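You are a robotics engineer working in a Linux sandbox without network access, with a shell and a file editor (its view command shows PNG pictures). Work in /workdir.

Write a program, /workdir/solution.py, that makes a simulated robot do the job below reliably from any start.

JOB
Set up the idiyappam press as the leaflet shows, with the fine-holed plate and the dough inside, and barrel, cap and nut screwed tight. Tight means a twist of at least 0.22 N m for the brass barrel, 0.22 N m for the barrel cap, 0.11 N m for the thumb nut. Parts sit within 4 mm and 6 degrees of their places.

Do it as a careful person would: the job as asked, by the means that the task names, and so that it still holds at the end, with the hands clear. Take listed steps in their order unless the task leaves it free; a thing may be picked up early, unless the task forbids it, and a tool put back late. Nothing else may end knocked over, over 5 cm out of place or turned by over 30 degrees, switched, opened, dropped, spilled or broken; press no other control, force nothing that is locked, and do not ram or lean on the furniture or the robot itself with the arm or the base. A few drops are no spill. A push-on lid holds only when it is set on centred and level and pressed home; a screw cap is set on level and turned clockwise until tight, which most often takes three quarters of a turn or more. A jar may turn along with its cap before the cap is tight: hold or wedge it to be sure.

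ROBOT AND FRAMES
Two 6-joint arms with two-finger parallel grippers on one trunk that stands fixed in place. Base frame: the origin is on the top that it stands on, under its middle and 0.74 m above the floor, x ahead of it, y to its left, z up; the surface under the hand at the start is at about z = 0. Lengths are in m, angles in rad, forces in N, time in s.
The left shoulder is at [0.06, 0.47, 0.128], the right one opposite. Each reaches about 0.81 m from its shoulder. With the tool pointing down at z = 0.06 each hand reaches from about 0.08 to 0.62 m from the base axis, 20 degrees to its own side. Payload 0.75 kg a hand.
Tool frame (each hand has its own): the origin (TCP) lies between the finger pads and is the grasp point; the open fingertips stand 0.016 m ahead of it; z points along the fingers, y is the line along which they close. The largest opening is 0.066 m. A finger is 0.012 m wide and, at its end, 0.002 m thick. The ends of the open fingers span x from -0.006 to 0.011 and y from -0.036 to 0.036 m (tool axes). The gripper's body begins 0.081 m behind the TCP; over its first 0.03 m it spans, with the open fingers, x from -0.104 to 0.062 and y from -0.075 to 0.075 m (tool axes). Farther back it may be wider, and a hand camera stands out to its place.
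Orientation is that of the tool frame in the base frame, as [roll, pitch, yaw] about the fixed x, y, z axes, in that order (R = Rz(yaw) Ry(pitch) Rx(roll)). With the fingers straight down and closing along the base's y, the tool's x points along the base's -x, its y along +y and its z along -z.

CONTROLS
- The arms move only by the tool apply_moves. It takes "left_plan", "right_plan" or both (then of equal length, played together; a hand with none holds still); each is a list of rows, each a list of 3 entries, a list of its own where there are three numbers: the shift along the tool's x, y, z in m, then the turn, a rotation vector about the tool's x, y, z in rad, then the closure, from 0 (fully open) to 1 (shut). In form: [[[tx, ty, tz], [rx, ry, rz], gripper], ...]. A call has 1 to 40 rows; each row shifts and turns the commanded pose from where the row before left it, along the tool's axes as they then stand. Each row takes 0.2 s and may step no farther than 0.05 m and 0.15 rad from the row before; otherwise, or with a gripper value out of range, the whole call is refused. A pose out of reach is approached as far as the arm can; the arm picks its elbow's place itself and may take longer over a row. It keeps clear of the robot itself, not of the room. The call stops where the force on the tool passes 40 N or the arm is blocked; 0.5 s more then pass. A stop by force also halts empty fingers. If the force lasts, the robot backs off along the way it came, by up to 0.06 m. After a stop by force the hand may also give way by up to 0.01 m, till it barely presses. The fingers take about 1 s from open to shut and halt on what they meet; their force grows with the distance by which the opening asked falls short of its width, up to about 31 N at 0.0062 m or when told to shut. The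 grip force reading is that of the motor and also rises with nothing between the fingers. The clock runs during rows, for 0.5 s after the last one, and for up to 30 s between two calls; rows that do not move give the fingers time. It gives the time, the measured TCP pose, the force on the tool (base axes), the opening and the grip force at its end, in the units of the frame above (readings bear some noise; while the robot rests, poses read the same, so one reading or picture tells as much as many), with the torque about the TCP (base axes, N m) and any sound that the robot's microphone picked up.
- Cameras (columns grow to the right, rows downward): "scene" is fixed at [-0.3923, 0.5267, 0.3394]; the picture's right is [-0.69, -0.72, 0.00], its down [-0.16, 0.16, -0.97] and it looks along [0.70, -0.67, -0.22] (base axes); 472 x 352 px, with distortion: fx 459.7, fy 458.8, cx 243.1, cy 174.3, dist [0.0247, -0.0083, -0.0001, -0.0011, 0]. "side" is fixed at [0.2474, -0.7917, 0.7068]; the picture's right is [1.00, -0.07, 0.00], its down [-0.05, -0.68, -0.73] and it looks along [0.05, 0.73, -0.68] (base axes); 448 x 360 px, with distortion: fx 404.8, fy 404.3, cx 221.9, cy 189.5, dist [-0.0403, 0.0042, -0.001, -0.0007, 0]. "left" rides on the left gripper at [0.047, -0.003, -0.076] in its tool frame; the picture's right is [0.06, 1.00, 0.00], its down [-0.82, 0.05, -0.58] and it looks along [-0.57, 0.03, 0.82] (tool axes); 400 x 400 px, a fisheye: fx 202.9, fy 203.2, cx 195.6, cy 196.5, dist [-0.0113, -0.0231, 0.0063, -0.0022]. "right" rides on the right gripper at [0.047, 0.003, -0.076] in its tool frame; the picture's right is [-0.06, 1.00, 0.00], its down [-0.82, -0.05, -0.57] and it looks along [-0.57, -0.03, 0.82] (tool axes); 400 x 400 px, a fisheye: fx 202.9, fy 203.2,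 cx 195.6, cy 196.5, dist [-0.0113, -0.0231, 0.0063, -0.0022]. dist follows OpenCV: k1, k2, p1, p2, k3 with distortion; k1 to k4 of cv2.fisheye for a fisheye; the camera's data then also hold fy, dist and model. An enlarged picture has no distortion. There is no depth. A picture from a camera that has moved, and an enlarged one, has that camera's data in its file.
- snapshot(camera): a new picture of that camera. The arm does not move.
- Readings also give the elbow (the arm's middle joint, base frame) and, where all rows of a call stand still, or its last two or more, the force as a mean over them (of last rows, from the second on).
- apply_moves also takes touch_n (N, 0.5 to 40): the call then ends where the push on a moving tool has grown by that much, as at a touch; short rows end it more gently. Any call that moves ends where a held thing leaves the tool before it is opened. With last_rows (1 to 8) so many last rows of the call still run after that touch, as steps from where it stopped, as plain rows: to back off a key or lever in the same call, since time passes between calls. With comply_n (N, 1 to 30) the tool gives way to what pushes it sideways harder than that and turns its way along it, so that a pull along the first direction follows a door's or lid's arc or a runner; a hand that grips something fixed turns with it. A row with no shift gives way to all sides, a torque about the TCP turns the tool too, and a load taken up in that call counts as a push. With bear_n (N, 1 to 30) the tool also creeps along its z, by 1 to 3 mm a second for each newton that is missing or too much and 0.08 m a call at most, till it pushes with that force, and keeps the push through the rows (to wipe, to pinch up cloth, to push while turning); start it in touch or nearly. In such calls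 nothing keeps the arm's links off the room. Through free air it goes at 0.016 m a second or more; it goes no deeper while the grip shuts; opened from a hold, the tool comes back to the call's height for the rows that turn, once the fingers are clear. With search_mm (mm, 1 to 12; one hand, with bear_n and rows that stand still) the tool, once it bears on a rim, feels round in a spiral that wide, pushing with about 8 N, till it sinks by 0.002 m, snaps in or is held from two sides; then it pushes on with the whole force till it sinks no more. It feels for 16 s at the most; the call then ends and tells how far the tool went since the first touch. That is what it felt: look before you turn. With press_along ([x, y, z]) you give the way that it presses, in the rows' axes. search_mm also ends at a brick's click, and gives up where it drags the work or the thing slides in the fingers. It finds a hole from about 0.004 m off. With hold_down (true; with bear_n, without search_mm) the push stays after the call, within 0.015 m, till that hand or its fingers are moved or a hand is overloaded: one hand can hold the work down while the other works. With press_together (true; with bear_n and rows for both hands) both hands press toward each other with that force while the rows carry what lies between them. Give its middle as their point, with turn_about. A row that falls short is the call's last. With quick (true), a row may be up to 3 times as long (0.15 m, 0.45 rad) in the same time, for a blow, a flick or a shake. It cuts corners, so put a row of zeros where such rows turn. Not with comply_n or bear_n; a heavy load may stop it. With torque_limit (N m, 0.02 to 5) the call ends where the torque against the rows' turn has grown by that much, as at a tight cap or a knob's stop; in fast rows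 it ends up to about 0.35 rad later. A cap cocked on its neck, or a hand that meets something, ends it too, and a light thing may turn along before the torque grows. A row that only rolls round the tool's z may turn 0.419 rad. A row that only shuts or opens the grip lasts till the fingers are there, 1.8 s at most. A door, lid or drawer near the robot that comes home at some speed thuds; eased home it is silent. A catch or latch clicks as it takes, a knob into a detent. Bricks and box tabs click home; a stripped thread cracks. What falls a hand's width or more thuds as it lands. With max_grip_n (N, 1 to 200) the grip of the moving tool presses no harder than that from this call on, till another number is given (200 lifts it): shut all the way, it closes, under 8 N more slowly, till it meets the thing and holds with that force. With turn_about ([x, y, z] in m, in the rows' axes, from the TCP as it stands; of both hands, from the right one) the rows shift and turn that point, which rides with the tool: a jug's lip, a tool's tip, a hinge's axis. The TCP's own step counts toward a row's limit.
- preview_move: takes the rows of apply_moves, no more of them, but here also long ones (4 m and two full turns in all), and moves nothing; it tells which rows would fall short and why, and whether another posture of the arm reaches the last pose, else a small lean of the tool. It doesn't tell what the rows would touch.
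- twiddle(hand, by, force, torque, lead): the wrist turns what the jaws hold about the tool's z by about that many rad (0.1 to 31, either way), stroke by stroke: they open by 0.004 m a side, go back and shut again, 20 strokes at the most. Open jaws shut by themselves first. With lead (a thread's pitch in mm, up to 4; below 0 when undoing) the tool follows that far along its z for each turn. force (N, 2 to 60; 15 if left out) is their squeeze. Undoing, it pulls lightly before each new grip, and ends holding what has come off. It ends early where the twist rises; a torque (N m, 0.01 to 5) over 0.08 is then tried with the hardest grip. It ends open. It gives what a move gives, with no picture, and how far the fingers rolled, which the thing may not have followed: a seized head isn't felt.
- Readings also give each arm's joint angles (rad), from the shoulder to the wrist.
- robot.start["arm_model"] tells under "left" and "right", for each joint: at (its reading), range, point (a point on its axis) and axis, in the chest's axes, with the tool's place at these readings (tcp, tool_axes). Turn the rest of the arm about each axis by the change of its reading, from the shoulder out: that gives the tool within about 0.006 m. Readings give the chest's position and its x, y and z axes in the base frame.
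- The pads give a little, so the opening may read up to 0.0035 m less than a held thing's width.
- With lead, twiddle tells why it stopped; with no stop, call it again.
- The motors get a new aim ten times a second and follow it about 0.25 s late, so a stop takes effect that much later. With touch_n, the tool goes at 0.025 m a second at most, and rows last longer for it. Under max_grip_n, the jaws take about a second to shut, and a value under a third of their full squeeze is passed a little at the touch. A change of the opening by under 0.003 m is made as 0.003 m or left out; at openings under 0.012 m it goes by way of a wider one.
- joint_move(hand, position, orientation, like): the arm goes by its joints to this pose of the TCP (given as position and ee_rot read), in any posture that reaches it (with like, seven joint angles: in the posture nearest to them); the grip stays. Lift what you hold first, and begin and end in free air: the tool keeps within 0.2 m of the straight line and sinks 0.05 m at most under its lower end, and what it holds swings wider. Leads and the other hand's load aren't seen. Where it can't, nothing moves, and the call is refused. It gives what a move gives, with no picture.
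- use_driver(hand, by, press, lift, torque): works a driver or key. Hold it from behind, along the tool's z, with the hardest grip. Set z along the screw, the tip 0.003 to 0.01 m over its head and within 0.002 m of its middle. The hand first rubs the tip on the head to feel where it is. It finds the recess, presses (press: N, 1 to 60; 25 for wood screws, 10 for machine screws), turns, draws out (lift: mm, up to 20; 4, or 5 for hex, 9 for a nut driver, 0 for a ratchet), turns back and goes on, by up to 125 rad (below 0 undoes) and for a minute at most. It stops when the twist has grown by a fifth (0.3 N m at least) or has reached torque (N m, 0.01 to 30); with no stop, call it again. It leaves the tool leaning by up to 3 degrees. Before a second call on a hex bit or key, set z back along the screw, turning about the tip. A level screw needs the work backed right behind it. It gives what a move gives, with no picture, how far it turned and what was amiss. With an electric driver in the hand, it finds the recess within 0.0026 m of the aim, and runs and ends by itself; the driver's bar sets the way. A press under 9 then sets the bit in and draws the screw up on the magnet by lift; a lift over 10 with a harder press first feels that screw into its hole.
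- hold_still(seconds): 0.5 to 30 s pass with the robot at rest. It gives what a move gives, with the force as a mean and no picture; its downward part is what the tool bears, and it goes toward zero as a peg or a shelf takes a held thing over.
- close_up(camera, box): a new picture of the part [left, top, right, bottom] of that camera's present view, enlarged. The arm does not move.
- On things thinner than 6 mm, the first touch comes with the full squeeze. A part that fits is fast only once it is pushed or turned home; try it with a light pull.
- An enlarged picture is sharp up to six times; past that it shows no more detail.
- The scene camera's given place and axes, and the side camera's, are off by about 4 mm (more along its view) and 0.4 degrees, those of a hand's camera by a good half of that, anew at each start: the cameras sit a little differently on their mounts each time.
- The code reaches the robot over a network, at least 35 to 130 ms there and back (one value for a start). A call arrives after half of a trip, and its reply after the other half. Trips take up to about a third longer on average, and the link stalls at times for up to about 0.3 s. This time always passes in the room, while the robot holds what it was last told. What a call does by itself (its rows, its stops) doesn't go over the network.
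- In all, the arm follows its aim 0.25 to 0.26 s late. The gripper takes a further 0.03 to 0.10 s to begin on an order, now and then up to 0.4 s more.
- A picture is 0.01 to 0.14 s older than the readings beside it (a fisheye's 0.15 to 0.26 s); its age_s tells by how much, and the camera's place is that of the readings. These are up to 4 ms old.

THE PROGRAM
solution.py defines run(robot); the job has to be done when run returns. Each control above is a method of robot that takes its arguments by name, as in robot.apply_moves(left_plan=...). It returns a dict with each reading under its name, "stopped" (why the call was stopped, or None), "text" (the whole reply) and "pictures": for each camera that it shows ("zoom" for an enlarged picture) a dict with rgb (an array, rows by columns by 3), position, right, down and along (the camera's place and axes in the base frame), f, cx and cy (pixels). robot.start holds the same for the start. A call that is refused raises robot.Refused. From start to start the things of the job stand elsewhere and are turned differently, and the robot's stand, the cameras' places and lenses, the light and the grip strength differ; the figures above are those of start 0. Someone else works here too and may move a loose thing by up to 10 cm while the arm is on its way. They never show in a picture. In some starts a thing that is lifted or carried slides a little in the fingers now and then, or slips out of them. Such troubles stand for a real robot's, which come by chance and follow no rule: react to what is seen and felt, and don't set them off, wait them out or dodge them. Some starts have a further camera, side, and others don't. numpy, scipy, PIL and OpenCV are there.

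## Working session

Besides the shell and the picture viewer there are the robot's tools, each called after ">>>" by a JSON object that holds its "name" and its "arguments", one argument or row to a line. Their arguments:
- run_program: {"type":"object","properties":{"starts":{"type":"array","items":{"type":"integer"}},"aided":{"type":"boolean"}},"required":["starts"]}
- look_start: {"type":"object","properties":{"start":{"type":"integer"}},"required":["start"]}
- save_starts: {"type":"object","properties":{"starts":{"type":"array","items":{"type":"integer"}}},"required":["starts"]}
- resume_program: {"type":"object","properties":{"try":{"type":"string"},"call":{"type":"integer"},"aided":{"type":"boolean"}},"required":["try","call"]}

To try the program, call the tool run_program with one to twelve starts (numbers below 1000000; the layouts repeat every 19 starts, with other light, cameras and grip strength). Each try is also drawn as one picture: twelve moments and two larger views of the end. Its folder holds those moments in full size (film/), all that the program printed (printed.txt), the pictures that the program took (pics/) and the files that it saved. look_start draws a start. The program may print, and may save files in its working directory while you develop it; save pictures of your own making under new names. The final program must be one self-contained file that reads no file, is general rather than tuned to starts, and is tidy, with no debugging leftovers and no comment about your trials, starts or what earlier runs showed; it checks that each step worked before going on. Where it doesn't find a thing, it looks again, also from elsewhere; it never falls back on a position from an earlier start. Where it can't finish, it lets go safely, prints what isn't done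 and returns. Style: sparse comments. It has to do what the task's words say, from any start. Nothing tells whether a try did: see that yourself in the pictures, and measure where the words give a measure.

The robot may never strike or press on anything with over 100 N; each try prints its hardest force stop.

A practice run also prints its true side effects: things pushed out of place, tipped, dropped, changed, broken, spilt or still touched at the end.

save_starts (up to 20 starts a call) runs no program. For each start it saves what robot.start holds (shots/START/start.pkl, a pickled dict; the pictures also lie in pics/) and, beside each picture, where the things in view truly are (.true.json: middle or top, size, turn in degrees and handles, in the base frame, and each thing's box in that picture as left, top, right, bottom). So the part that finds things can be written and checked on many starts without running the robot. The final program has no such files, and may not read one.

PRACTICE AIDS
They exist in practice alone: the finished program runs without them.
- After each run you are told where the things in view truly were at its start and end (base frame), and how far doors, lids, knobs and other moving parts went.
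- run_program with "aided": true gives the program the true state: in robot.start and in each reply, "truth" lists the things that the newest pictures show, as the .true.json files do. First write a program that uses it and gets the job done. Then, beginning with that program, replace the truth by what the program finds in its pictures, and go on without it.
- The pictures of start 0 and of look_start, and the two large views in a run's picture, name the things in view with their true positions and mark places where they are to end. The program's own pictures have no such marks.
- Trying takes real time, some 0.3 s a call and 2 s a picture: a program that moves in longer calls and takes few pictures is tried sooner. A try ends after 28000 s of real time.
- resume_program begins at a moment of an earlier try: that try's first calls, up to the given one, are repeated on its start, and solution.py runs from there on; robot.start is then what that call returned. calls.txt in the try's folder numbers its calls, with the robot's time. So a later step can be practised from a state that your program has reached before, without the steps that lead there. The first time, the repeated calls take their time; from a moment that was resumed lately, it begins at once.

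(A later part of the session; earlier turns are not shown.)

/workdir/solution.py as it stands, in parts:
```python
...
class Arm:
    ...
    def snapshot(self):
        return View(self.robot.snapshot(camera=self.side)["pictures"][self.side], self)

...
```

```bash
cd /workdir && cat src/j_job.py
```

```text
# ---------------------------------------------------------------- handling

UPRIGHT = [0.008, 0.008, 0.002, 0.005, 0.005, 0.3]
AT_SEAT = [0.002, 0.002, 0.002, 0.01, 0.01, 0.2]
LEVEL = [0.002, 0.002, 0.0001, 0.001, 0.001, 0.2]
ASKEW = [0.003, 0.003, 0.004, 0.06, 0.06, 0.2]
DOUBT = 0.08  # how much better a fit has to be where the part is not expected


class Handling(Cell):
    """Taking parts up and putting them down."""

    def top(self):
        return max(part.T[2, 3] + part.length for part in (self.kit.stand, *self.fitted))

    def headroom(self, T):
        """How far a part at T has to rise to be carried over the press; the arm may dip as it changes its way."""
        return self.top() + (0.026 if self.top() < 0.2 else 0.014) - T[2, 3]

    def is_over_press(self, T):
        return apart(T, self.kit.stand.T) < 0.04 and T[2, 3] > 0.04

    def is_seen(self, view, thing, fit, doubt=0.0):
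        """Whether a fit is to be believed; the stand's empty head has the plate's outline, but not its holes."""
        if thing is self.kit.plate and self.is_over_press(fit.T) and hole_count(view, fit.T) < MANY_HOLES:
            return False
        return fit.quality > thing.least_fit + doubt

    def look_at(self, arm, thing, spread=NEAR_BY, made_of=()):
        """Corrects the thing's pose from a close-up; tells whether it was seen."""
        view = arm.close_up(apply(thing.T, thing.shape.points), 0.012)
        fit = best_fit([view], thing.shape, thing.T, spread, self.hiders(thing, *made_of))
        if not self.is_seen(view, thing, fit):
            return False
        thing.T = fit.T if thing.period else matched(thing, fit.T, thing.T)
        return True

    def see(self, arm, part):
        if not self.look_at(arm, part):
            raise Trouble(f"the {part.name} is not where it was")

    def look_in_hand(self, arm):
        """Corrects the load's pose between the fingers, where it may have slid down; tells whether it was seen."""
        part, shape = arm.load, arm.load.shape
        if part is self.kit.dough:
            arm.in_hand = arm.in_hand @ spin(heading(arm.in_hand[1]) - np.pi / 2)
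            part.T = arm.tool @ arm.in_hand
            shape = Shape((DOUGH, np.diag([1, min((arm.width + MM) / part.width, 1), 1, 1])))
        view = arm.close_up(apply(part.T, shape.points), 0.008)
        spread = [0.003, 0.001, 0.003, 0.015, part.sway, 0.05]
        for slid in np.arange(0, 0.35 * part.length, 0.007):
            fit = best_fit([view], shape, shifted(part.T, -slid * UP), spread, axes=view.tool[:3, :3])
            if fit.quality > part.least_fit + DOUBT * bool(slid):
                part.T, arm.in_hand = fit.T, inverse(view.tool) @ fit.T
                return True
        return False

    def approach(self, arm, part, G, away, opening):
        """Brings the open hand to the grip G, looking at the part on the way."""
        arm.open_to(opening)
        self.travel(arm, backed(part.T @ G, away))
        for distance in (0.4 * away, 0, 0):
            before = part.T
            self.see(arm, part)
            if part.period != np.pi:
                G = spin(heading(before[:3, 0] @ part.T[:3, :3])) @ G
            miss = norm(gap(part.T @ G, arm.tool)[:3])
            if distance or miss > 0.005:
                arm.slide(backed(part.T @ G, distance), rest=2)
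            elif miss > 1.2 * MM:
                arm.settle(part.T @ G, 1.2 * MM)

    def close_on(self, arm, part):
        arm.shut(part.squeeze)
        if not part.fills(arm.width):
            raise Trouble(f"the {part.name} is not between the fingers")

    def pick(self, arm, part, G):
        on_press = self.is_over_press(part.T)
        self.park(arm.mate)
        self.approach(arm, part, G, part.away if on_press else APPROACH, part.opening)
        self.close_on(arm, part)
        arm.in_hand = inverse(arm.tool) @ part.T
        arm.in_hand[1, 3] -= apply(arm.in_hand, part.height * UP)[1]
        rested = not on_press and any(abs(lean(rest) - lean(part.T)) < 0.1 for rest in part.rests)
        arm.load, arm.taken_from = part, (part.T, inverse(arm.in_hand)) if rested else None
        lift = max(self.headroom(part.T), 0.015) if on_press else LIFT
        arm.slide(shifted(arm.tool, lift * UP), rest=2)
        self.look_in_hand(arm)

    def let_go(self, arm, away=APPROACH):
        part, arm.load, arm.in_hand = arm.load, None, None
        arm.open_to(part.opening, rest=1)
        arm.slide(backed(arm.tool, away), rest=2)

    def put_down(self, arm, T, G):
        part = arm.load
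        goal = T @ G @ arm.in_hand
        goal = pose(T[:3, 3], swing(goal[:3, 2], T[:3, 2]) @ goal[:3, :3])
        self.travel(arm, arm.holding(shifted(goal, LIFT * UP)))
        self.look_in_hand(arm)
        goal = matched(part, goal, part.T)
        arm.slide(arm.holding(shifted(goal, -MM * UP)), step=0.008, rest=2, free=False)
        self.let_go(arm)
        part.T = goal
        self.look_at(arm, part)

    def draw_out(self, part, rooms):
        """Slides a part that no hand can take to an opener place, with the shut fingers pressed just past its top."""
        ways = [] if self.is_over_press(part.T) else rakes(part, rooms)
        if not ways:
            raise Trouble(f"neither hand can take the {part.name}")
        arm, tool, shift = ways[0]
        self.park(arm.mate)
        arm.open_to(0)
        self.travel(arm, shifted(tool, shift + LIFT * UP))
        self.see(arm, part)
        ways = rakes(part, [self.room(arm, part)])[:12]
        for veer, (_, tool, shift) in itertools.product((0, -0.4, 0.4, -0.8, 0.8), ways):
            past = -0.007 * rot_z(veer) @ unit(shift)
            corners = (shift, LIFT), (0.4 * shift, 0.01), (1.5 * past, 0.007), (1.5 * past, -0.006), (shift, -0.006)
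            if arm.is_allowed([shifted(tool, d + z * UP) for d, z in corners]):
                break
        else:
            raise Trouble(f"no fingertip gets down to the {part.name}")
        self.travel(arm, shifted(tool, shift + LIFT * UP))
        arm.slide(shifted(tool, 0.4 * shift + 0.012 * UP), rest=2)
        tool = shifted(tool, past)
        for height in (0.007, 0.002, -0.004):
            before = part.centre()
            self.look_at(arm, part)
            tool = shifted(tool, part.centre() - before)
            arm.slide(shifted(tool, height * UP), step=0.004, rest=2, free=height > 0)
        arm.trace(line(shifted(tool, -0.004 * UP), shifted(tool, shift - 0.004 * UP), 0.005), rest=1, free=False)
        arm.slide(shifted(tool, shift + LIFT * UP), rest=2)
        if not self.search([arm.close_up(part.centre() + np.outer([0, 1], shift), 2 * part.shape.radius)], part):
            raise Trouble(f"the {part.name} is not seen where it was drawn to")

    def set_aside(self, arm):
        """Puts the load back where it was, or on a free spot; if it doesn't come off the press, it is left there."""
        part, room = arm.load, self.room(arm)
        if self.is_over_press(part.T):
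            try:
                arm.slide(shifted(arm.tool, max(self.headroom(part.T), 0) * UP), step=0.005)
            except Trouble:
                return self.let_go(arm, part.away)
        G = inverse(arm.in_hand)
        rest = min(part.rests, key=lambda rest: abs(lean(rest) - lean(part.T)))
        spots = [(T, G) for T in free_places(part, rest, room, around(8))]
        for place in [arm.taken_from] * bool(arm.taken_from) + spots:
            qs = [arm.reach(backed(place[0] @ place[1], away)) for away in (0, APPROACH)]
            if arm.load and all(q is not None and room.gap(q, part.opening) > 2 * MM for q in qs):
                with contextlib.suppress(Trouble):
                    return self.put_down(arm, *place)
            if arm.load and not part.fills(arm.width):
                return None
        raise Trouble(f"there is no place to put the {part.name} down")

    def lay_handle_flat(self):
        """Lifts the handle off its narrow side and lets it go aslant, to tip over; tells whether a hand could."""
        handle, bar = self.kit.handle, self.kit.handle_on_edge
        bar.T = handle.T @ spin(np.pi * (handle.T[2, 1] < 0)) @ inverse(handle.rests[1])
        options = [(cost, arm, G) for (arm, _), (cost, G) in holds(bar, bar.T, self.rooms(handle), slant=0.6).items()]
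        if options:
            (_, arm, G), handle.T = min(options, key=cheapest), None
            self.pick(arm, bar, G)
            self.set_aside(arm)
            if not self.find([arm.close_up(apply(bar.T, bar.shape.points), 0.03)], handle):
                raise Trouble("the handle is not seen where it was laid")
        return bool(options)

    def free_hands(self):
        """Empties both hands without dropping anything and draws them back."""
        for arm in self.arms:
            if arm.load and arm.load.fills(arm.width):
                self.set_aside(arm)
            arm.load = arm.in_hand = None
            if self.kit.stand.T is not None and self.room(arm).gap(arm.q, arm.width) < 0.012:
                arm.open_to(arm.width + 0.02, rest=1)
                for away in (0.025, 0.02, 0.02):
                    with contextlib.suppress(Trouble):
                        arm.slide(backed(arm.tool, away))
            arm.open_to(OPENING)


# ---------------------------------------------------------------- the job

STROKE = 5.2
SQUARE_TOP = 0.014  # above the handle's seat
FEELING = ((0.0065, 95, 15), (0.0015, 19, 9))  # the handle's height, and its turn forth and back in degrees
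STEM_HOLD, HANDLE_HOLD = ((-0.003, 0, 0.042), (0, 0.08)), ((-0.064, 0, 0.008), (0, -0.15, -0.3))
LOOKS = np.array([(45, 28, 0), (25, 25, 35), (45, 55, 20), (-60, 0, 0), (10, 20, 50), (0, 60, 40), (20, 20, 0),
                  (0, 0, 0)]) * MM


class Job(Handling):
    def __init__(self, robot):
        super().__init__(robot)
        self.to_do, self.tight = list(self.kit.parts), []

    def upright_arm(self, T, slack):
        """The arm that works best pointing straight down over the stand at T, or None."""
        costs = {}
        for arm in self.arms:
            R = rot_z(heading(T[:3, 3] - arm.shoulder)) @ DOWN
            qs = [arm.reach(pose(T[:3, 3] + z * UP, R), slack) for z in (0.12, 0.265)]
            if all(q is not None for q in qs):
                costs[arm] = strain(qs[1])
        return min(costs, key=costs.get, default=None)

    def turner(self):
        arm = self.upright_arm(self.kit.stand.T, 0.2)
        if arm is None:
            raise Trouble("no hand reaches over the press")
        return arm

    def roomy(self, shifts, *ignored):
        """Those shifts that the stand has room for, each with a cost."""
        stand = self.kit.stand
        room = self.room(self.arms[0], stand, *self.fitted, *ignored, alone=True)
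        for shift in shifts:
            space = min(room.load_gap(stand.shape, T) for T in line(stand.T, shifted(stand.T, shift), 0.02))
            if space > 0.004:
                yield 20 * norm(shift) + 3 * np.exp(-space / 0.01), shift

    def slide_stand(self, arm, G, shift, guide, held, lift=0.0):
        """Slides the stand by one of its pieces, with the grip G in the guide's frame."""
        self.park(arm.mate)
        self.approach(arm, guide, G, APPROACH, held.opening)
        self.close_on(arm, held)
        self.move_press(shifted(self.kit.stand.T, arm.drag(shift, lift)))
        arm.open_to(held.opening, rest=1)
        arm.slide(backed(arm.tool, APPROACH), rest=2)
        self.look_at_press(arm)

    def place_stand(self):
        """Slides the stand, as little as will do, if no hand can screw the parts on where it is."""
        kit, stand = self.kit, self.kit.stand
        if self.upright_arm(stand.T, 0.2 if self.fitted else 0.8):
            return
        held = next((part for part in (kit.cap, kit.barrel) if part in self.fitted), stand)
        here = holds(held, held.T, self.rooms(held), slant=(30 if held is stand else 60) * DEG)
        grid = np.mgrid[-0.16:0.161:0.008, -0.16:0.161:0.008, 0:1].reshape(3, -1).T
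        shifts = [shift for shift in grid if norm(shift) < 0.16 and self.upright_arm(shifted(stand.T, shift), 1.3)]
        options = [(cost + effort, arm, G, shift) for effort, shift in self.roomy(shifts)
                   for (arm, _), (cost, G) in here.items() if arm.reach(shifted(held.T @ G, shift)) is not None]
        if not options:
            raise Trouble("there is no place for the stand within reach")
        self.slide_stand(*min(options, key=cheapest)[1:], held, held)
        if self.upright_arm(stand.T, 0.5) is None:
            raise Trouble("the stand is still out of reach")

    def make_way(self, part):
        """Lifts a leg and pushes the stand off a part that lies in or by its ring; tells whether that was possible."""
        stand, leg, options = self.kit.stand, self.kit.leg, []
        offset, wanted = (part.centre() - stand.T[:3, 3]) * [1, 1, 0], RING_RADIUS + part.shape.radius + 0.02
        if self.is_over_press(part.T) or norm(offset) > wanted - 0.01:
            return False
        lift = min(apply(part.T, part.shape.points)[:, 2].max() + 0.012, 0.048) if norm(offset) < 0.075 else 0.0
        for turn, veer in itertools.product(around(3) + np.pi / 2, np.linspace(-0.6, 0.6, 7)):
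            way = stand.T[:3, :3] @ rot_z(turn + veer)[:, 0]
            if offset @ way < -0.045:
                continue
            shifts = [(offset @ way - np.sqrt(wanted ** 2 - norm(np.cross(offset, way)) ** 2)) * way]
            for (effort, shift), room in itertools.product(self.roomy(shifts, part), self.rooms(leg)):
                options += [(cost + effort + 4 * veer ** 2, room.arm, G, shift)
                            for cost, G in leg_holds(room, stand.T, turn, shift + lift * UP)]
        if options:
            self.slide_stand(*min(options, key=cheapest)[1:], stand, leg, lift)
        return bool(options)

    def seat(self, part):
        """The part's pose on the press. The handle goes on a quarter turn from there, across the hand at the stem."""
        kit, host = self.kit, part.host
        middle = np.r_[apply(host.T, host.length * UP)[:2], host.T[2, 3] + part.seat - host.seat]
        if part is not kit.handle:
            return pose(middle)
        hold = side_hold(self.room(self.turner().mate, part, kit.plunger, kit.nut, alone=True), kit.cap, *STEM_HOLD)
        return pose(middle, rot_z(hold[0] if hold else 0))

    def fetch(self, part):
        """Gets the part into a hand, held so that it can be put on."""
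        for _ in range(6):
            self.place_stand()
            if part is self.kit.handle and abs(part.T[2, 1]) > 0.8 and self.lay_handle_flat():
                continue
            rooms, T = self.rooms(part), shifted(self.seat(part), (part.drop(part.grip(0, 0)) + 0.003) * UP)
            goals = holds(part, T, rooms, 0.3, part.away, self.headroom(T) + 0.006, part.slant)
            away = part.away if self.is_over_press(part.T) else APPROACH
            hop = next_hop(part, {key: cost for key, (cost, _) in goals.items()}, rooms, away)
< truncated lines 293-322 >
...rcle(1, 0.3) + np.r_[seat[:2, 3], self.top()]
        for (rank, (ahead, beside, back)), side in itertools.product(enumerate(LOOKS), sides):
            ways = []
            for turn in turns:
                tool = arm.holding(seat @ spin(turn))
                above = shifted(tool, self.headroom(seat) * UP)
                look = shifted(backed(above, back), [-ahead, side * beside] @ unit(above[:3, :2].T * [1, 1, 0]))
                qs = [arm.reach(T, 0.05) for T in (tool, above, look)]
                if all(q is not None for q in qs) and np.ptp(qs, axis=0).max() < 1:
                    clear = min(room.hand_gap(T, arm.width) for T in (above, look))
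                    cost = sum(map(strain, qs)) + 0.1 * abs(qs[0][5]) + 3 * np.exp(-clear / 0.006) + 0.5 * rank
                    ways.append((cost, (seat @ spin(turn))[:3, :3], look, qs[2]))
            for cost, R, look, q in sorted(ways, key=cheapest)[:1]:
                options.append((cost + 8 * max(0.7 - arm.sight(q, mouth), 0), R, look))
        if not options:
            raise Trouble(f"the {arm.side} hand cannot bring the {part.name} over the press")
        return min(options, key=cheapest)[1:]

    def lower(self, arm, T, press=0.0):
        """Lowers the load to T in short stages and feels round where it is held up; tells whether it got there."""
        part = arm.load
        drop = part.T[2, 3] - T[2, 3]
        for height in np.linspace(drop, -press, int(abs(drop + press) / 0.004) + 2)[1:]:
            goal, due = arm.holding(shifted(T, height * UP)), T[2, 3] + max(height, 0)
            arm.slide(goal, step=0.002, rest=1, free=False)
            if part.T[2, 3] - due < 2.5 * MM:
                arm.learn(arm.angles(shifted(goal, 0.6 * (arm.tool[2, 3] - goal[2, 3]) * UP)) - arm.offsets, 0.6)
            else:
                arm.feel_round(goal)
                if part.T[2, 3] - due > 4 * MM:
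                    return False
        return True

    def find_square(self, arm, T):
        """Turns the handle till it has dropped over the plunger's square, and back to the middle of its play."""
        way = np.copysign(1, arm.sign * arm.q[5])
        for height, forth, back in FEELING:
            turns = way * DEG * np.r_[np.arange(0, forth, 4), np.linspace(forth, forth - back, 4)]
            arm.trace([arm.holding(shifted(T, height * UP) @ spin(a)) for a in turns], free=False)
            T = T @ spin(turns[-1])
        return T

    def handle_height(self, arm):
        handle = self.kit.handle
        view = arm.close_up(apply(handle.T, handle.shape.points), 0.012)
        fit = best_fit([view], handle.shape, handle.T, ASKEW, self.hiders(handle))
        return handle.T[2, 3] - apply(inverse(fit.T), handle.T[:3, 3])[2]

    def set_nut_on(self, arm, T):
        """A nut that stands on the stem's tip gets down as well, but it takes the plunger and the handle with it."""
        before = self.handle_height(arm)
        self.lower(arm, T)
        for again in (False, True):
            if again:
                arm.feel_round(arm.holding(T))
            self.look_in_hand(arm)
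            if arm.load.T[2, 3] - T[2, 3] + before - self.handle_height(arm) < 3.7 * MM:
                return True
        return False

    def insert(self, arm, part, T):
        """Lowers the part to its seat T, or to the start of its thread; tells whether it got there."""
        if part is self.kit.handle:
            if not self.lower(arm, shifted(T, SQUARE_TOP * UP), 0.004):
                return False
            T = self.find_square(arm, T)
        T = shifted(T, part.drop(inverse(arm.in_hand)) * UP)
        return self.set_nut_on(arm, T) if part is self.kit.nut else self.lower(arm, T, 0 if part.rim else 1.5 * MM)

    def is_seated(self, arm, part, rise):
        """Looks whether the part sits level at its place, that far above its seat."""
        self.look_at_press(arm, part.host)
        place = pose(self.seat(part)[:3, 3] + rise * UP, rot_z(heading(part.T[:, 0])))
        for spread in (ASKEW, LEVEL):
            part.T = place
            if self.look_at(arm, part, spread) and norm(gap(part.T, place)[:3]) < 3.5 * MM and lean(part.T) < 5 * DEG:
                return True
        return False

    def put_on(self, arm, part):
        for _ in range(4):
            R, look = self.hover(arm, part)
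            self.travel(arm, look)
            self.look_in_hand(arm)
            self.look_at_press(arm, part.host)
            T = pose(self.seat(part)[:3, 3], R)
            above, mouth = shifted(T, self.headroom(T) * UP), shifted(T, (self.top() - T[2, 3]) * UP)
            arm.slide(arm.holding(above), step=0.01, rest=2)
            if not self.look_in_hand(arm):
                raise Trouble(f"the {part.name} is not seen between the fingers")
            if self.lower(arm, shifted(mouth, 3 * MM * UP)):
                arm.settle(arm.holding(shifted(mouth, 2 * MM * UP)), 0.6 * MM, 3)
                if self.insert(arm, part, T):
                    T = pose(T[:3, 3] + part.rise * UP, rot_z(heading(part.T[:, 0])))
                    self.let_go(arm, part.away)
                    part.T = T
                    if not self.is_seated(arm, part, part.rise):
                        raise Trouble(f"the {part.name} does not sit at its place")
                    return
            arm.slide(shifted(arm.tool, (above[2, 3] - part.T[2, 3]) * UP), step=0.004)
        raise Trouble(f"the {part.name} does not go down to its place")

    def take_from_above(self, arm, part, wrist):
        """Sets the open fingers round a part on the press, with the wrist rolled that far."""
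        if not self.is_over_press(arm.tool) or lean(arm.tool) < np.pi - 0.1:
            level = rot_z(heading(part.T[:3, 3] - arm.shoulder) - wrist)
            part.T = pose(part.T[:3, 3], level)
            self.approach(arm, part, part.grip(0, 0), part.away, part.opening)
        sag = (part.T @ part.grip(0, 0))[2, 3] + 0.003 - arm.tool[2, 3]
        if sag > MM:
            arm.slide(shifted(arm.tool, sag * UP), rest=1, free=False)
        arm.roll(wrist - arm.sign * arm.q[5], 0.41)
        if not self.look_at(arm, part, AT_SEAT):
            raise Trouble(f"the {part.name} is not seen on the press")
        part.T = pose(part.T[:3, 3], rot_z(heading(-arm.tool[:, 0])))
        arm.settle(part.T @ part.grip(0, 0), 0.8 * MM)
        arm.relax()

    def stroke(self, arm, part, angle, limit):
        """Turns the part clockwise with one grip; gives how far, and whether the twist reached the limit."""
        self.take_from_above(arm, part, -np.sign(angle) * STROKE / 2)
        self.close_on(arm, part)
        start = arm.q[5]
        push = 0.008 if part is not self.kit.nut and angle > 0 else 0
        stopped = arm.roll(angle, 0.14, part.pitch, push, torque_limit=limit)
        tight, turned = stopped and "torque" in str(arm.reply["stopped"]), arm.sign * (arm.q[5] - start)
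        arm.relax()
        arm.open_to(part.opening)
        if stopped and not tight:
            raise Trouble(f"the {arm.side} hand was stopped while turning the {part.name}")
        return turned, tight

    def screw(self, arm, part, limit):
        """Turns the part down; tells whether the twist met the limit, and met it again at once with a new grip."""
        to_go, stops = (part.rise / part.pitch + 1.5) * 2 * np.pi, 0
        for _ in range(20):
            turned, tight = self.stroke(arm, part, STROKE, limit)
            room_left = part.T[2, 3] - part.host.T[2, 3] - (part.seat - part.host.seat)
            part.T = shifted(part.T, -np.clip(turned * part.pitch / (2 * np.pi), 0, max(room_left, 0)) * UP)
            to_go, stops = to_go - turned, tight + stops * (tight and turned < 0.7)
            if stops > 1 or to_go < 0:
                break
        arm.slide(backed(arm.tool, part.away), rest=2)
        return stops > 1

    def screw_against(self, arm, limit, held, guide, way, G):
        """Turns the nut while the other hand holds a part from the side, with the grip G in the guide's frame."""
        helper = arm.mate
        if not self.is_over_press(arm.tool):
            self.park(arm)
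        guide.T = matched(guide, guide.T, spin(way))
        self.approach(helper, guide, G, APPROACH, held.opening)
        helper.relax()
        self.close_on(helper, held)
        tight = self.screw(arm, self.kit.nut, limit)
        helper.open_to(held.opening, rest=1)
        helper.slide(backed(helper.tool, APPROACH))
        self.park(helper)
        return tight

    def screw_nut(self, arm):
        """The stem is held till the nut has clamped the handle in the middle of its play, and then the handle."""
        kit, torque = self.kit, self.kit.nut.torque
        hold = side_hold(self.room(arm.mate, kit.plunger, alone=True), kit.cap, *STEM_HOLD)
        if hold:
            self.screw_against(arm, 0.7 * torque, kit.plunger, kit.cap, *hold)
        hold = side_hold(self.room(arm.mate, kit.handle, alone=True), kit.handle, *HANDLE_HOLD)
        if not hold:
            raise Trouble("no hand can hold the handle")
        self.turn_handle(arm, hold[0], 6 * DEG)
        return self.screw_against(arm, 1.7 * torque, kit.handle, kit.handle, *hold)

    def tighten(self, part):
        arm = self.turner()
        self.park(arm.mate)
        if not (self.screw_nut(arm) if part is self.kit.nut else self.screw(arm, part, 1.4 * part.torque)):
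            raise Trouble(f"the {part.name} does not get tight")
        if not self.is_seated(arm, part, 0):
            self.stroke(arm, part, -STROKE, 2 * part.torque)
            raise Trouble(f"the {part.name} has jammed on its thread")

    def look_round(self, arm, part, offsets=(np.eye(4),), doubt=0.0):
        """Looks for the part at these poses over its seat, turned in any way; tells whether it was seen."""
        seat = pose(self.kit.stand.T[:3, 3] + part.seat * UP)
        turns = around(24)[:12] if part is self.kit.handle else [0]
        places = [seat @ offset @ spin(turn) for offset in offsets for turn in turns]
        view = arm.close_up(np.concatenate([apply(T, part.shape.points) for T in places]), 0.012)
        fit = max((Fit([view], part.shape, T, ASKEW, self.hiders(part), WIDE[1:]) for T in places), key=quality)
        if not self.is_seen(view, part, fit, doubt):
            return False
        part.T = fit.T
        return True

    def sunk(self):
        """How far the plunger has gone into the dough."""
        return self.kit.stand.T[2, 3] + self.kit.handle.seat - self.kit.handle.T[2, 3]

    def turn_handle(self, arm, way, within):
        """Turns nut, handle and plunger as one, bearing their weight, till the handle has that heading."""
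        kit = self.kit
        if not self.is_over_press(arm.tool):
            self.park(arm.mate)
            self.take_from_above(arm, kit.nut, 0)
            arm.slide(backed(arm.tool, kit.nut.away), rest=2)
        way -= heading(kit.stand.T[:, 0])
        for _ in range(5):
            if not self.look_round(arm, kit.handle):
                raise Trouble("the handle is not seen on the press")
            self.look_at_press(arm, kit.handle)
            off = wrap(heading(kit.handle.T[:, 0]) - heading(kit.stand.T[:, 0]) - way, np.pi)
            if abs(off) < within:
                return
            self.take_from_above(arm, kit.nut, -off / 2)
            self.close_on(arm, kit.nut)
            arm.slide(shifted(arm.tool, max(self.sunk() + MM, 0) * UP), step=0.002, free=False)
            arm.roll(off, 0.08)
            arm.open_to(kit.nut.opening, rest=1)
            arm.slide(backed(arm.tool, kit.nut.away), rest=2)
        raise Trouble("the handle does not turn as it should")

    def line_up_handle(self):
        """Turns the handle to the legs as the leaflet shows, and on by sixths while the plunger sits too deep."""
        stand, handle = self.kit.stand, self.kit.handle
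        nearest = round((heading(handle.T[:, 0]) - heading(stand.T[:, 0])) / (np.pi / 3))
        for sixths in range(nearest, nearest + 6):
            self.turn_handle(self.turner(), heading(stand.T[:, 0]) + sixths * np.pi / 3, 2 * DEG)
            if self.sunk() < 1.1 * MM:
                break

    def mount(self, part):
        if part not in self.fitted:
            if part.T is None:
                raise Trouble(f"the {part.name} is not to be seen")
            self.put_on(self.fetch(part), part)
            self.fitted.append(part)
        if part.torque and part not in self.tight:
            self.tighten(part)
            self.tight.append(part)
        if part is self.kit.nut:
            self.line_up_handle()

    def find_on_press(self, part):
        """Looks for the part at its seat, askew in it and on the rim; if it sits well, it counts as put on."""
        offsets = [pose((part.rise + height) * UP) for height in (0, 0.008, 0.016)]
        offsets += [spin(a) @ pose((0.005, 0, part.rise + 0.003), rot_y(-0.22)) for a in around(6)]
        if self.kit.plunger not in self.fitted:
            offsets += [spin(a) @ pose((r, 0, self.top() - part.seat)) for r in (0.011, 0.018) for a in around(10)]
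        arm = self.face(part.centre(self.seat(part)))
        if self.look_round(arm, part, offsets, DOUBT):
            seen = part.T
            if lean(seen) < 5 * DEG and self.is_seated(arm, part, part.rise):
                self.fitted.append(part)
            else:
                part.T = seen

    def recover(self, part):
        """Frees the hands and looks at everything again; a part that is not on the table may be on the press."""
        handle = self.kit.handle
        self.free_hands()
        at_press = part.T is not None and self.is_over_press(part.T)
        self.take_stock(part if self.calibrated else None)
        if handle in self.fitted:
            self.look_round(self.face(handle.centre()), handle)
        if part not in self.fitted and (at_press or part.T is None):
            self.find_on_press(part)

    def work(self):
        """Mounts the parts in their order. After a trouble it looks at everything again and goes on from there."""
        troubles, tries = (Trouble, self.robot.Refused), 0
        while self.to_do and tries < 8:
            try:
                if tries or not self.calibrated:
                    self.recover(self.to_do[0])
                self.mount(self.to_do[0])
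                self.to_do.pop(0)
                tries = 0
            except troubles as trouble:
                print(f"Trouble: {trouble}.")
                tries += 1
        with contextlib.suppress(*troubles):
            self.free_hands()
        for arm in self.arms:
            with contextlib.suppress(*troubles):
                if arm.load is None:
                    self.park(arm)


def run(robot):
    job = Job(robot)
    job.work()
    print("Not done: " + ", ".join(part.name for part in job.to_do) + "." if job.to_do else "The press is set up.")
```

```bash
cd /workdir && ls -t dev/o_*.py | head -3 && ls -t /tmp/*.py | head -5 && cat $(ls -t dev/o_*.py | head -1) && ls -dt tries/* runs/* 2>/dev/null | head -5; ls
```

```text
dev/o_z.py
dev/o_t.py
dev/o_drop.py
/tmp/solution_097.py
/tmp/t16.py
/tmp/e.py
/tmp/t15.py
/tmp/t14.py
ZLAST={}
_add0=Log._add
def _add1(s,n,k,r):
    _add0(s,n,k,r)
    if LOGF and JOB and JOB.kit.plunger in JOB.fitted and r.get('truth'):
        z={nm:round(s.truth[nm]['centre'][2]*1e3,1) for nm in('dough roll','brass plunger') if nm in s.truth}
        if z!=ZLAST: ZLAST.clear(); ZLAST.update(z); say('HEIGHT',z,s.truth['dough roll'].get('size'),'tilt',s.truth['dough roll'].get('tilt'))
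    if LOGF and JOB and n=='apply_moves' and JOB.kit.plunger in JOB.fitted:
        h='left' if 'left_plan' in k else 'right'; a=JOB.arms[h=='right']
        if JOB.is_over_press(a.tool) and r[h+'_position'][2]<0.25: say(f"   {h} z{r[h+'_position'][2]*1e3:.1f} Fz{r[h+'_ft_force'][2]} w{r[h+'_gripper_width']*1e3:.0f} rows{len(k[h+'_plan'])}")
Log._add=_add1
traced(Job,'find_square')
runs/103_start241
runs/102_start241
runs/101_start241
runs/100_start236
runs/100_start241
dev
pics
runs
shots
solution.py
src
start0
```

```bash
cd /workdir && ls runs/103_start241 && cat runs/103_start241/printed.txt | tail -30 && cat runs/102_start241/printed.txt | tail -30; tail -5 runs/103_start241/calls.txt; ls -t /tmp/*.py /tmp/probe* 2>/dev/null | head -8; cat dev/o_dev.py | head -80
```

```text
calls.txt
film
film.png
pics
printed.txt
solution.py
start: hand 256.7 F-3.1 w50 dough 0 (-257, 46) y74 t0 plunger 169 y74 t0
down: hand 226.3 F3.4 w50 dough 0 (-257, 46) y74 t0 plunger 169 y74 t0
shut: hand 226.4 F4.1 w26 dough 0 (-257, 46) y74 t1 plunger 170 y74 t1
up: hand 228.3 F-3.1 w26 dough 0 (-257, 46) y74 t1 plunger 172 y74 t1
up: hand 234.0 F-7.1 w26 dough 0 (-257, 46) y74 t1 plunger 177 y74 t1
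up: hand 237.7 F-10.8 w26 dough 0 (-257, 46) y74 t1 plunger 181 y74 t1
up: hand 237.8 F-15.4 w26 dough 0 (-257, 46) y75 t1 plunger 181 y75 t1
hold: hand 237.9 F-15.8 w26 dough 0 (-257, 46) y74 t1 plunger 181 y74 t1
lower: hand 236.4 F0.3 w26 dough 0 (-257, 46) y75 t1 plunger 179 y75 t1
lower: hand 230.7 F3.2 w26 dough 0 (-257, 46) y75 t1 plunger 174 y75 t1
open: hand 230.9 F2.2 w50 dough 0 (-257, 46) y75 t0 plunger 170 y75 t0
wait: hand 231.3 F2.5 w50 dough 0 (-257, 46) y75 t0 plunger 169 y75 t0
turned: hand 233.0 F-4.3 w26 dough 0 (-257, 46) y84 t1 plunger 175 y84 t1
rest: hand 233.0 F-0.4 w50 dough 0 (-257, 46) y85 t0 plunger 169 y85 t0
turned: hand 236.5 F-5.3 w27 dough 0 (-257, 46) y93 t1 plunger 178 y93 t1
rest: hand 236.7 F-1.2 w51 dough 0 (-257, 46) y93 t0 plunger 169 y93 t0
turned: hand 238.2 F-5.0 w27 dough 0 (-257, 46) y102 t1 plunger 176 y102 t1
rest: hand 237.8 F0.1 w50 dough 0 (-257, 46) y102 t0 plunger 169 y102 t0
turned: hand 238.7 F-1.6 w27 dough 0 (-257, 46) y112 t1 plunger 174 y112 t1
rest: hand 238.4 F-0.3 w51 dough 0 (-257, 46) y113 t0 plunger 169 y113 t0
turned: hand 239.4 F-5.9 w26 dough 0 (-257, 46) y122 t1 plunger 176 y122 t1
rest: hand 239.2 F2.0 w50 dough 0 (-257, 46) y122 t0 plunger 169 y122 t0
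turned: hand 239.2 F-6.1 w27 dough 0 (-257, 46) y131 t1 plunger 176 y131 t1
rest: hand 237.6 F-3.1 w51 dough 0 (-257, 46) y131 t0 plunger 171 y131 t0
start ?
down ?
shut ?
up ?
up ?
up ?
up ?
hold ?
lower ?
lower ?
open ?
wait ?
turned ?
rest ?
turned ?
rest ?
turned ?
rest ?
turned ?
rest ?
turned ?
rest ?
turned ?
rest ?
805 1282.2 s apply_moves
806 1283.8 s apply_moves
807 1285.1 s apply_moves
808 1286.7 s apply_moves
809 1288.7 s apply_moves
/tmp/solution_097.py
/tmp/t16.py
/tmp/e.py
/tmp/t15.py
/tmp/t14.py
/tmp/t13.py
/tmp/e9.py
/tmp/e8.py
import pickle, os, time, traceback, glob
np.set_printoptions(suppress=True,linewidth=200,precision=2)
NM={'stand':'press stand','plate rest':'plate rest','barrel':'brass barrel','cap':'barrel cap','plunger':'brass plunger','nut':'thumb nut','handle':'cross handle','dough':'dough roll','fine-holed plate':'fine-holed plate','leaflet':'leaflet','saucer':'steel saucer'}
RESUME=None; RB=None; LOGF=None; DEPTH=[0]; JOB=None
class Log:
    def __init__(s,robot,n=0): s.r=robot; s.n=n; s.log=[]; s.start=robot.start; s.Refused=robot.Refused; s.truth={}; s.t=0; s._add('start',{},robot.start)
    def _add(s,n,k,r):
        d={a:b for a,b in r.items() if a!='pictures'}; d['pictures']={}; d['call']=s.n; s.t=r.get('time_s',s.t)
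        for t in r.get('truth') or []: s.truth[t['name']]=t
        for c,p in r.get('pictures',{}).items():
            f=sorted((x for x in os.listdir('pics') if x.endswith('_'+c+'.png')),key=lambda x:int(x.split('_')[0]))
            d['pictures'][c]=dict({a:b for a,b in p.items() if a!='rgb'},file=f[-1] if f else None); p['file']=f[-1] if f else None
        s.log.append((n,k,d))
        if r.get('stopped') or 'out of reach' in r.get('text','') or any(w in r.get('text','').lower() for w in('sound','heard')): say('!!',extra(r))
    def __getattr__(s,n):
        if n.startswith('__'): raise AttributeError(n)
        def f(**k):
            s.n+=1
            try: r=getattr(s.r,n)(**k)
            except s.Refused as e: say('REFUSED',n,e); raise
            s._add(n,k,r); return r
        return f
    def save(s): pickle.dump(s.log,open('log.pkl','wb'))
def say(*a):
    if LOGF: print(f'{RB.n:4d} {RB.t:4.0f} '+' '*DEPTH[0],*a,file=LOGF,flush=True)
def state(J):
    K=J.kit; ix=lambda t:K.things.index(t) if t in K.things else None
    return dict(T=[t.T for t in K.things],n=RB.n,calibrated=J.calibrated,lists={k:[ix(t) for t in getattr(J,k)] for k in('fitted','to_do','tight')},
        arms=[dict({k:v for k,v in a.__dict__.items() if k not in('robot','load','reply','mate')},load=ix(a.load),reply={k:v for k,v in a.reply.items() if k!='pictures'}) for a in J.arms])
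def ckpt(J,name):
    pickle.dump(state(J),open(f'ck_{RB.n}.pkl','wb')); say(f'== {name}: ck_{RB.n}')
def restore(cls,robot,path):
    s=pickle.load(open(path,'rb')); robot.n=s['n']; robot.start=dict(robot.start,**{k:v for a in s['arms'] for k,v in a['reply'].items() if k not in robot.start}); robot.start['pictures']={a['side']:a['lens'] for a in s['arms']}
    J=cls(robot); K=J.kit
    for t,T in zip(K.things,s['T']): t.T=T
    for k,v in s['lists'].items(): setattr(J,k,[K.things[i] for i in v])
    J.calibrated=s['calibrated']
    for a,d in zip(J.arms,s['arms']): a.__dict__.update(d); a.load=None if d['load'] is None else K.things[d['load']]
    return J
def errs(J,only=None):
    out=[]
    for t in J.kit.things:
        if only and t not in only: continue
        if t.T is None: out.append(t.name[:7]+' NONE'); continue
        if t.name in NM and NM[t.name] in RB.truth:
            W=RB.truth[NM[t.name]]; out.append(f'{t.name[:7]} {((t.centre()-W["centre"])*1e3).round().astype(int)}')
        else: out.append(f'{t.name[:7]} {(t.centre()*1e3).round().astype(int)}')
    return ' '.join(out)
def overlay(v,items,name=None,k=1):
    im=cv2.resize(v.rgb[:,:,::-1].copy(),None,fx=k,fy=k,interpolation=cv2.INTER_CUBIC)
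    for i,(shape,T) in enumerate(items):
        X=v.visible_edges(shape,T,[h for j,h in enumerate(items) if j!=i])[0]
        for u in v.project(apply(T,X)) if len(X) else []:
            u=np.round((u+0.5)*k-0.5).astype(int); im[u[1],u[0]]=(255,0,255); im[u[1],u[0]+1]=(255,255,0)
    if name: cv2.imwrite(name,im)
    return im
def rd(arm):
    r=arm.reply; s=arm.side; return f"F{np.array(r[s+'_ft_force'])} M{np.array(r[s+'_moment'])} w{arm.width*1e3:.1f} g{r[s+'_grip_force']} stop={r['stopped']}"
def tr(name):
    t=RB.truth.get(NM.get(name,name)); return '' if t is None else f"true {t['centre']} yaw {t['yaw']} tilt {t['tilt']}"
def extra(r):
    return ' | '.join(l for l in r['text'].split('\n') if not l.startswith(('left_','right_','chest','time_s')))[:400]
SC=np.array([1e3,1e3,1e3,57.3,57.3,57.3])
def brief(x):
    if isinstance(x,Arm): return x.side
    if isinstance(x,Thing): return x.name[:7]
    if isinstance(x,np.ndarray) and x.shape==(4,4): return f'{(x[:3,3]*1e3).round().astype(int)}L{lean(x)/DEG:.0f}'.replace('  ',' ')
    if isinstance(x,(float,np.floating)): return f'{x:.4f}'
    if isinstance(x,(tuple,list)): return '('+','.join(map(brief,x[:4]))+')'
    if isinstance(x,(dict,Room,View)): return '.'
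    return str(x)
_best_fit=best_fit
def best_fit(views,shape,guess,*a,**k):
    f=_best_fit(views,shape,guess,*a,**k); t=next((t for t in JOB.kit.things if t.shape is shape),JOB.kit.dough if len(shape.solids)==1 else JOB.kit.stand); W=RB.truth.get(NM.get(t.name))
    say(f'fit {t.name[:7]} q{f.quality:.2f} d',(gap(f.T,guess)*SC).round(1),'at',(f.T[:3,3]*1e3).round(1),f'L{lean(f.T)/DEG:.1f}','' if W is None else f'err {((t.centre(f.T)-W["centre"])*1e3).round(1)}')
    overlay(views[0],[(shape,f.T)],f'v{RB.n:04d}.jpg'); return f
def traced(owner,name,after=None,before=None):
    g=getattr(owner,name) if owner else globals()[name]
    def f(*a,**k):
        shown=a[1:] if owner and owner is not Arm else a
```

```bash
cd /workdir && cat src/e_arm.py
```

```text
# ---------------------------------------------------------------- arms

UPPER_ARM, FOREARM, HAND, ELBOW_BEND = 0.3059, 0.300, 0.1997, 0.196
JOINT_LOW = np.array([-1.3, -1.75, 0.45, -2.98, 0.15, -2.98])
JOINT_HIGH = np.array([1.322, 1.17, 3.0, 2.98, 2.16, 2.98])
SLACK = np.array([0.025, 0.05, 0.2, 0.12, 0.12, 0.12])
LEEWAY = np.array([0.015, 0.02, 0.13, 0.03, 0.01, 0.03])
DOWN = rot_y(np.pi)
SPIRAL = [radius * MM * rot_z(k * np.pi / 4)[0] for k, radius in enumerate([*np.linspace(0.8, 2.6, 22), 1.3, 0])]


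def camera_pose(picture):
    axes = np.array([picture["right"], picture["down"], picture["along"]]).T
    return pose(picture["position"], Rotation.from_matrix(axes).as_matrix())


class Arm:
    """One arm. Joint angles are as read; tool poses are true ones, by way of the calibration."""

    def __init__(self, robot, side):
        self.robot, self.side, self.sign = robot, side, 1 if side == "right" else -1
        self.shoulder = np.array([0.06, -0.47 * self.sign, 0.128])
        self.offsets = np.zeros(6)
        self.aim, self.mate = None, None
        self.lead, self.trim = np.zeros(6), np.zeros(6)
        self.closure, self.load, self.in_hand, self.taken_from = 0.0, None, None, None
        self.read(robot.start)
        self.lens = robot.start["pictures"][side]
        self.mount, self.seen_mount = inverse(self.tool) @ camera_pose(self.lens), None

    def chain(self, q):
        """Elbow, wrist and tool pose at the joint angles q."""
        base = rot_z(self.sign * q[0])
        fore = base @ rot_y(q[1] + q[2])
        elbow = self.shoulder + UPPER_ARM * (base @ rot_y(q[1] + ELBOW_BEND))[:, 2]
        wrist = elbow + FOREARM * fore[:, 2]
        R = fore @ rot_z(self.sign * q[3]) @ rot_y(q[4]) @ rot_z(self.sign * q[5])
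        return elbow, wrist, pose(wrist + HAND * R[:, 2], R)

    def angles(self, T):
        w = T[:3, 3] - HAND * T[:3, 2] - self.shoulder
        c = np.clip((w @ w - UPPER_ARM ** 2 - FOREARM ** 2) / (2 * UPPER_ARM * FOREARM), -1, 1)
        bend = np.arccos(c)
        rise = np.arctan2(np.hypot(w[0], w[1]), w[2]) - np.arctan2(FOREARM * np.sin(bend), UPPER_ARM + FOREARM * c)
        M = (rot_z(heading(w)) @ rot_y(rise + bend)).T @ T[:3, :3]
        return np.array([self.sign * heading(w), rise - ELBOW_BEND, bend + ELBOW_BEND,
                         self.sign * heading(M[:, 2]), lean(M), self.sign * np.arctan2(M[2, 1], -M[2, 0])])

    def tool_at(self, q):
        return self.chain(q + self.offsets)[2]

    def reach(self, T, slack=1.0):
        """The joint angles for the tool pose T, or None. Plans keep some slack; a motion may use the leeway too."""
        q, margin = self.angles(T) - self.offsets, slack * SLACK if slack else -LEEWAY
        if ((q > JOINT_LOW + margin) & (q < JOINT_HIGH - margin)).all():
            return np.r_[q[0].clip(JOINT_LOW[0], JOINT_HIGH[0]), q[1:]]  # the first joint has no more to give
        return None

    def read(self, reply):
        self.reply = reply
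        R = Rotation.from_euler("xyz", reply[self.side + "_ee_rot"]).as_matrix()
        self.q = self.angles(pose(reply[self.side + "_position"], R))
        self.tool = self.tool_at(self.q)
        self.width = reply[self.side + "_gripper_width"]
        if self.load:
            self.load.T = self.tool @ self.in_hand

    def holding(self, T):
        """The tool pose that has the load at T."""
        return T @ inverse(self.in_hand)

    def pull(self, q):
        """How far the command has to lie beyond q to make up for sag and friction."""
        fore = FOREARM * np.sin(q[1] + q[2])
        span = fore + UPPER_ARM * np.sin(q[1] + ELBOW_BEND)
        sag = np.array([0, -38 * span, -27 * fore, 0, 0, 0])
        friction = np.array([2.5, 3 + 22 * abs(span), 5.2, 2.5, 2.8, 2])
        return (sag + friction * self.lead) * 1e-3 + self.trim

    def take_aim(self):
        """Puts the commanded pose, unknown after a stop, where the arm stands."""
        self.lead = np.zeros(6)
        q = self.q + self.pull(self.q)
        aim = self.chain(q)[2]
        self.read(self.robot.joint_move(
            hand=self.side, position=aim[:3, 3].tolist(), like=np.insert(q, 2, 0).tolist(),
            orientation=Rotation.from_matrix(aim[:3, :3]).as_euler("xyz").tolist()))
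        self.aim = aim

    def plan(self, steps):
        return {self.side + "_plan": [[S[:3, 3].tolist(), rot_log(S[:3, :3]).tolist(), self.closure] for S in steps]}

    def is_allowed(self, poses):
        """Whether the robot, which keeps clear of itself by its own measure, would take the tool through the poses."""
        path = [self.reach(T, 0) for T in poses]
        if any(q is None for q in path):
            return False
        aims = [self.aim] + [self.chain(q + self.pull(q))[2] for q in path]
        reply = self.robot.preview_move(**self.plan(inverse(A) @ B for A, B in zip(aims, aims[1:])))
        return "fall short" not in reply["text"]

    def play(self, steps, **options):
        """Plays steps in the tool's frame; tells whether the call was stopped."""
        aim, self.aim = self.aim, None
        for i in range(0, len(steps), 40):
            self.read(self.robot.apply_moves(**self.plan(steps[i:i + 40]), **options))
            if self.reply["stopped"] or "out of reach" in self.reply["text"]:
                self.mate.aim = None
                return True
        if aim is not None:
            self.aim = functools.reduce(np.matmul, steps, aim)
        return False

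    def follow(self, path, rest=0, free=True):
        """Goes through the postures; in free air, what it misses the last one by is learnt."""
        if self.aim is None:
            self.take_aim()
        aims, last = [self.aim], self.q
        for q in path:
            self.lead = np.clip(self.lead + (q - last) / 0.002, -1, 1)
            last = q
            aims += line(aims[-1], self.chain(q + self.pull(q))[2], 0.048)
        stopped = self.play([inverse(A) @ B for A, B in zip(aims, aims[1:])] + [np.eye(4)] * rest)
        if stopped or np.abs(last - self.q)[:3].max() > 0.08:
            self.aim = None
            raise Trouble(f"the {self.side} arm fell short ({self.reply['stopped'] or 'no reason given'})")
        if self.load and not self.load.fills(self.width):
            raise Trouble(f"the {self.load.name} has slipped out of the fingers")
        if free:
            self.learn(last, 0.3)

    def learn(self, q, share):
        self.trim += share * np.clip(q - self.q, -0.02, 0.02)

    def relax(self):
        """Eases the command, so that the arm neither pushes nor creeps."""
        if self.aim is None:
            return self.take_aim()
        self.lead = np.zeros(6)
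        self.follow([self.q], free=False)

    def roll(self, angle, step, pitch=0.0, push=0.0, **options):
        """Turns the tool clockwise about its own axis, along a thread; tells whether it was stopped."""
        n = int(abs(angle) / step) + 1
        turns = [pose(pitch * angle / (2 * np.pi * n) * UP, rot_z(angle / n))] * n
        return self.play([pose(push * UP)] + turns, **options)

    def trace(self, poses, **options):
        path = [self.reach(T, 0) for T in poses]
        if any(q is None for q in path) or np.abs(np.diff([self.q] + path, axis=0)).max() > 0.6:
            raise Trouble(f"the {self.side} arm cannot go straight to its place")
        self.follow(path, **options)

    def slide(self, T, step=0.015, **options):
        self.trace(line(self.tool, T, step), **options)

    def settle(self, T, within, tries=6):
        """Moves to T and corrects till the tool is that near to it, sideways."""
        for _ in range(tries):
            self.slide(T)
            miss = gap(T, self.tool)
            if norm(miss[:3] * [1, 1, 0.5]) < within:
                break

    def feel_round(self, T):
        self.trace([shifted(T, shift) for shift in SPIRAL], rest=1, free=False)

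    def drag(self, shift, lift):
        """Slides what is gripped over the table, lifted so high or bearing a part of it; gives how far it went."""
        start, axes = self.tool, [1, 1, bool(lift)]
        aim = shifted(start, 0.006 * UP)
        self.trace([aim], free=False)
        for goal in (lift * UP, shift + lift * UP):
            for _ in range(int(norm(goal) / 0.008) + 5):
                left = (goal - gap(self.tool, start)[:3]) * axes
                if norm(left) < 0.003:
                    break
                aim = shifted(aim, left * min(0.8, 0.008 / norm(left)))
                self.trace([aim], free=False)
        moved = gap(self.tool, start)[:3] * [1, 1, 0]
        self.trace(line(aim, shifted(start, moved), 0.004), free=False)
        self.relax()
        return moved

    def open_to(self, width, rest=0):
        self.closure = float(np.clip(1 - width / OPENING, 0, 1))
        self.play([np.eye(4)] * (1 + rest))

    def shut(self, force):
        self.closure = 1.0
        self.play([np.eye(4)] * 3, max_grip_n=force)

    def snapshot(self):
        return View(self.robot.snapshot(camera=self.side)["pictures"][self.side], self)

    def sight(self, q, P):
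        """The share of the points that the camera sees from the posture q, past the fingers and the load."""
        view = View(self.lens, self)
        view.q = q
        view.place()
        clear = self.load.shape.hit(view.tool @ self.in_hand, P, view.eye - P) > 1
        return np.mean(clear & view.sample(view.free, view.project(P)))

    def close_up(self, points, border):
        """An enlarged picture of the points and a border round them."""
        whole = View(self.lens, self)
        uv = whole.project(points)
        border = border * whole.focal[0] / norm(points.mean(0) - whole.eye)
        low = np.clip(uv.min(0) - border, 0, whole.size - 30)
        high = np.clip(uv.max(0) + border, low + 30, whole.size)
        reply = self.robot.close_up(camera=self.side, box=[int(v) for v in (*low, *high)])
        return View(reply["pictures"]["zoom"], self)
```

```bash
cd /workdir && tail -50 runs/103_start241/solution.py; grep -n "dough" src/c_things.py src/b_shapes.py src/i_plan.py | head -20; grep -n "DOUGH" src/*.py | head
```

```text
import numpy as np
def run(robot):
    T={}; st={'g':1-0.0504/0.066}
    def show(tag,r):
        for t in r.get('truth') or []: T[t['name']]=t
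        d,p,b=T.get('dough roll'),T.get('brass plunger'),T.get('brass barrel')
        if not p or not b: return print(tag,'?',list(T))
        d=d or dict(p,centre=[0,0,0])
        o=lambda t:tuple(int(round(v*1e3)) for v in np.subtract(t['centre'],b['centre'])[:2])
        print(f"{tag}: hand {r['right_position'][2]*1e3:.1f} F{r['right_ft_force'][2]} w{r['right_gripper_width']*1e3:.0f} dough {d['centre'][2]*1e3:.0f} {o(d)} y{d['yaw']:.0f} t{d['tilt']} plunger {p['centre'][2]*1e3:.0f} y{p['yaw']:.0f} t{p['tilt']}")
    def mv(tag,dz=0,turn=0,g=None,n=2,rest=2):
        if g is not None: st['g']=g
        r=robot.apply_moves(right_plan=[[[0,0,dz/n],[0,0,turn/n],st['g']]]*n+[[[0,0,0],[0,0,0],st['g']]]*rest)
        if tag: show(tag,r)
    OPEN=st['g']
    T.update({t['name']:t for t in robot.start.get('truth') or []}); T.update({t['name']:t for t in robot.snapshot(camera='scene').get('truth') or []}); mv('start')
    mv('down',0.024); mv('shut',g=1.0)
    for i in range(4): mv('up',-0.004)
    mv('hold',n=10)
    mv('lower',0.004); mv('lower',0.004); mv('open',g=OPEN); mv('wait',n=12)
    for i in range(6):
        mv('',0.004); mv('',g=1.0); mv('',-0.006); mv('turned',turn=-0.175,n=3); mv('',0.002); mv('',g=OPEN); mv('rest',turn=0.175,n=5)
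src/c_things.py:97:        self.dough = Part("dough", "white", [DOUGH], seat=76, width=38.7, height=36, tips=30, slant=30, squeeze=3,
src/c_things.py:112:        self.dough.least_score, self.dough.least_fit = 0.4, 0.6  # its outline is much like the barrel's bore
src/c_things.py:114:        self.parts = [self.plate, self.barrel, self.dough, self.plunger, self.cap, self.handle, self.nut]
src/c_things.py:120:        self.dish = Thing("dough on its saucer", "white", [rod((0, 0, 48), (0, 0, 49), 17)],
src/c_things.py:14:DOUGH = Lathe([(0, 0), (16.1, 0), (19.35, 3), (19.35, 42), (16.1, 45), (0, 45)])
src/c_things.py:97:        self.dough = Part("dough", "white", [DOUGH], seat=76, width=38.7, height=36, tips=30, slant=30, squeeze=3,
src/c_things.py:121:                          [SAUCER, (DOUGH, pose(SAUCER_FLOOR * UP))])
src/j_job.py:50:            shape = Shape((DOUGH, np.diag([1, min((arm.width + MM) / part.width, 1), 1, 1])))
```

```bash
cd /workdir && cat > /tmp/probe2.py <<'EOF'
import numpy as np
def run(robot):
    T={}; st={'g':1-0.0504/0.066}
    def show(tag,r):
        for t in r.get('truth') or []: T[t['name']]=t
        p=T.get('brass plunger')
        if not p: return print(tag,'?',list(T))
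        print(f"{tag}: hand {r['right_position'][2]*1e3:.1f} F{r['right_ft_force'][2]} w{r['right_gripper_width']*1e3:.0f} plunger {p['centre'][2]*1e3:.0f} y{p['yaw']:.0f} t{p['tilt']}")
    def mv(tag,dz=0,turn=0,g=None,n=2,rest=2):
        if g is not None: st['g']=g
        r=robot.apply_moves(right_plan=[[[0,0,dz/n],[0,0,turn/n],st['g']]]*n+[[[0,0,0],[0,0,0],st['g']]]*rest)
        if tag: show(tag,r)
    OPEN=st['g']
    T.update({t['name']:t for t in robot.start.get('truth') or []}); T.update({t['name']:t for t in robot.snapshot(camera='scene').get('truth') or []}); mv('start')
    mv('down',0.024)
    for i in range(10):
        mv('',g=1.0); mv('turned',turn=-0.35,n=4); mv('',g=OPEN); mv('rest',turn=0.35,n=5)
EOF
cp /tmp/probe2.py solution.py
```

```text
(no output)
```

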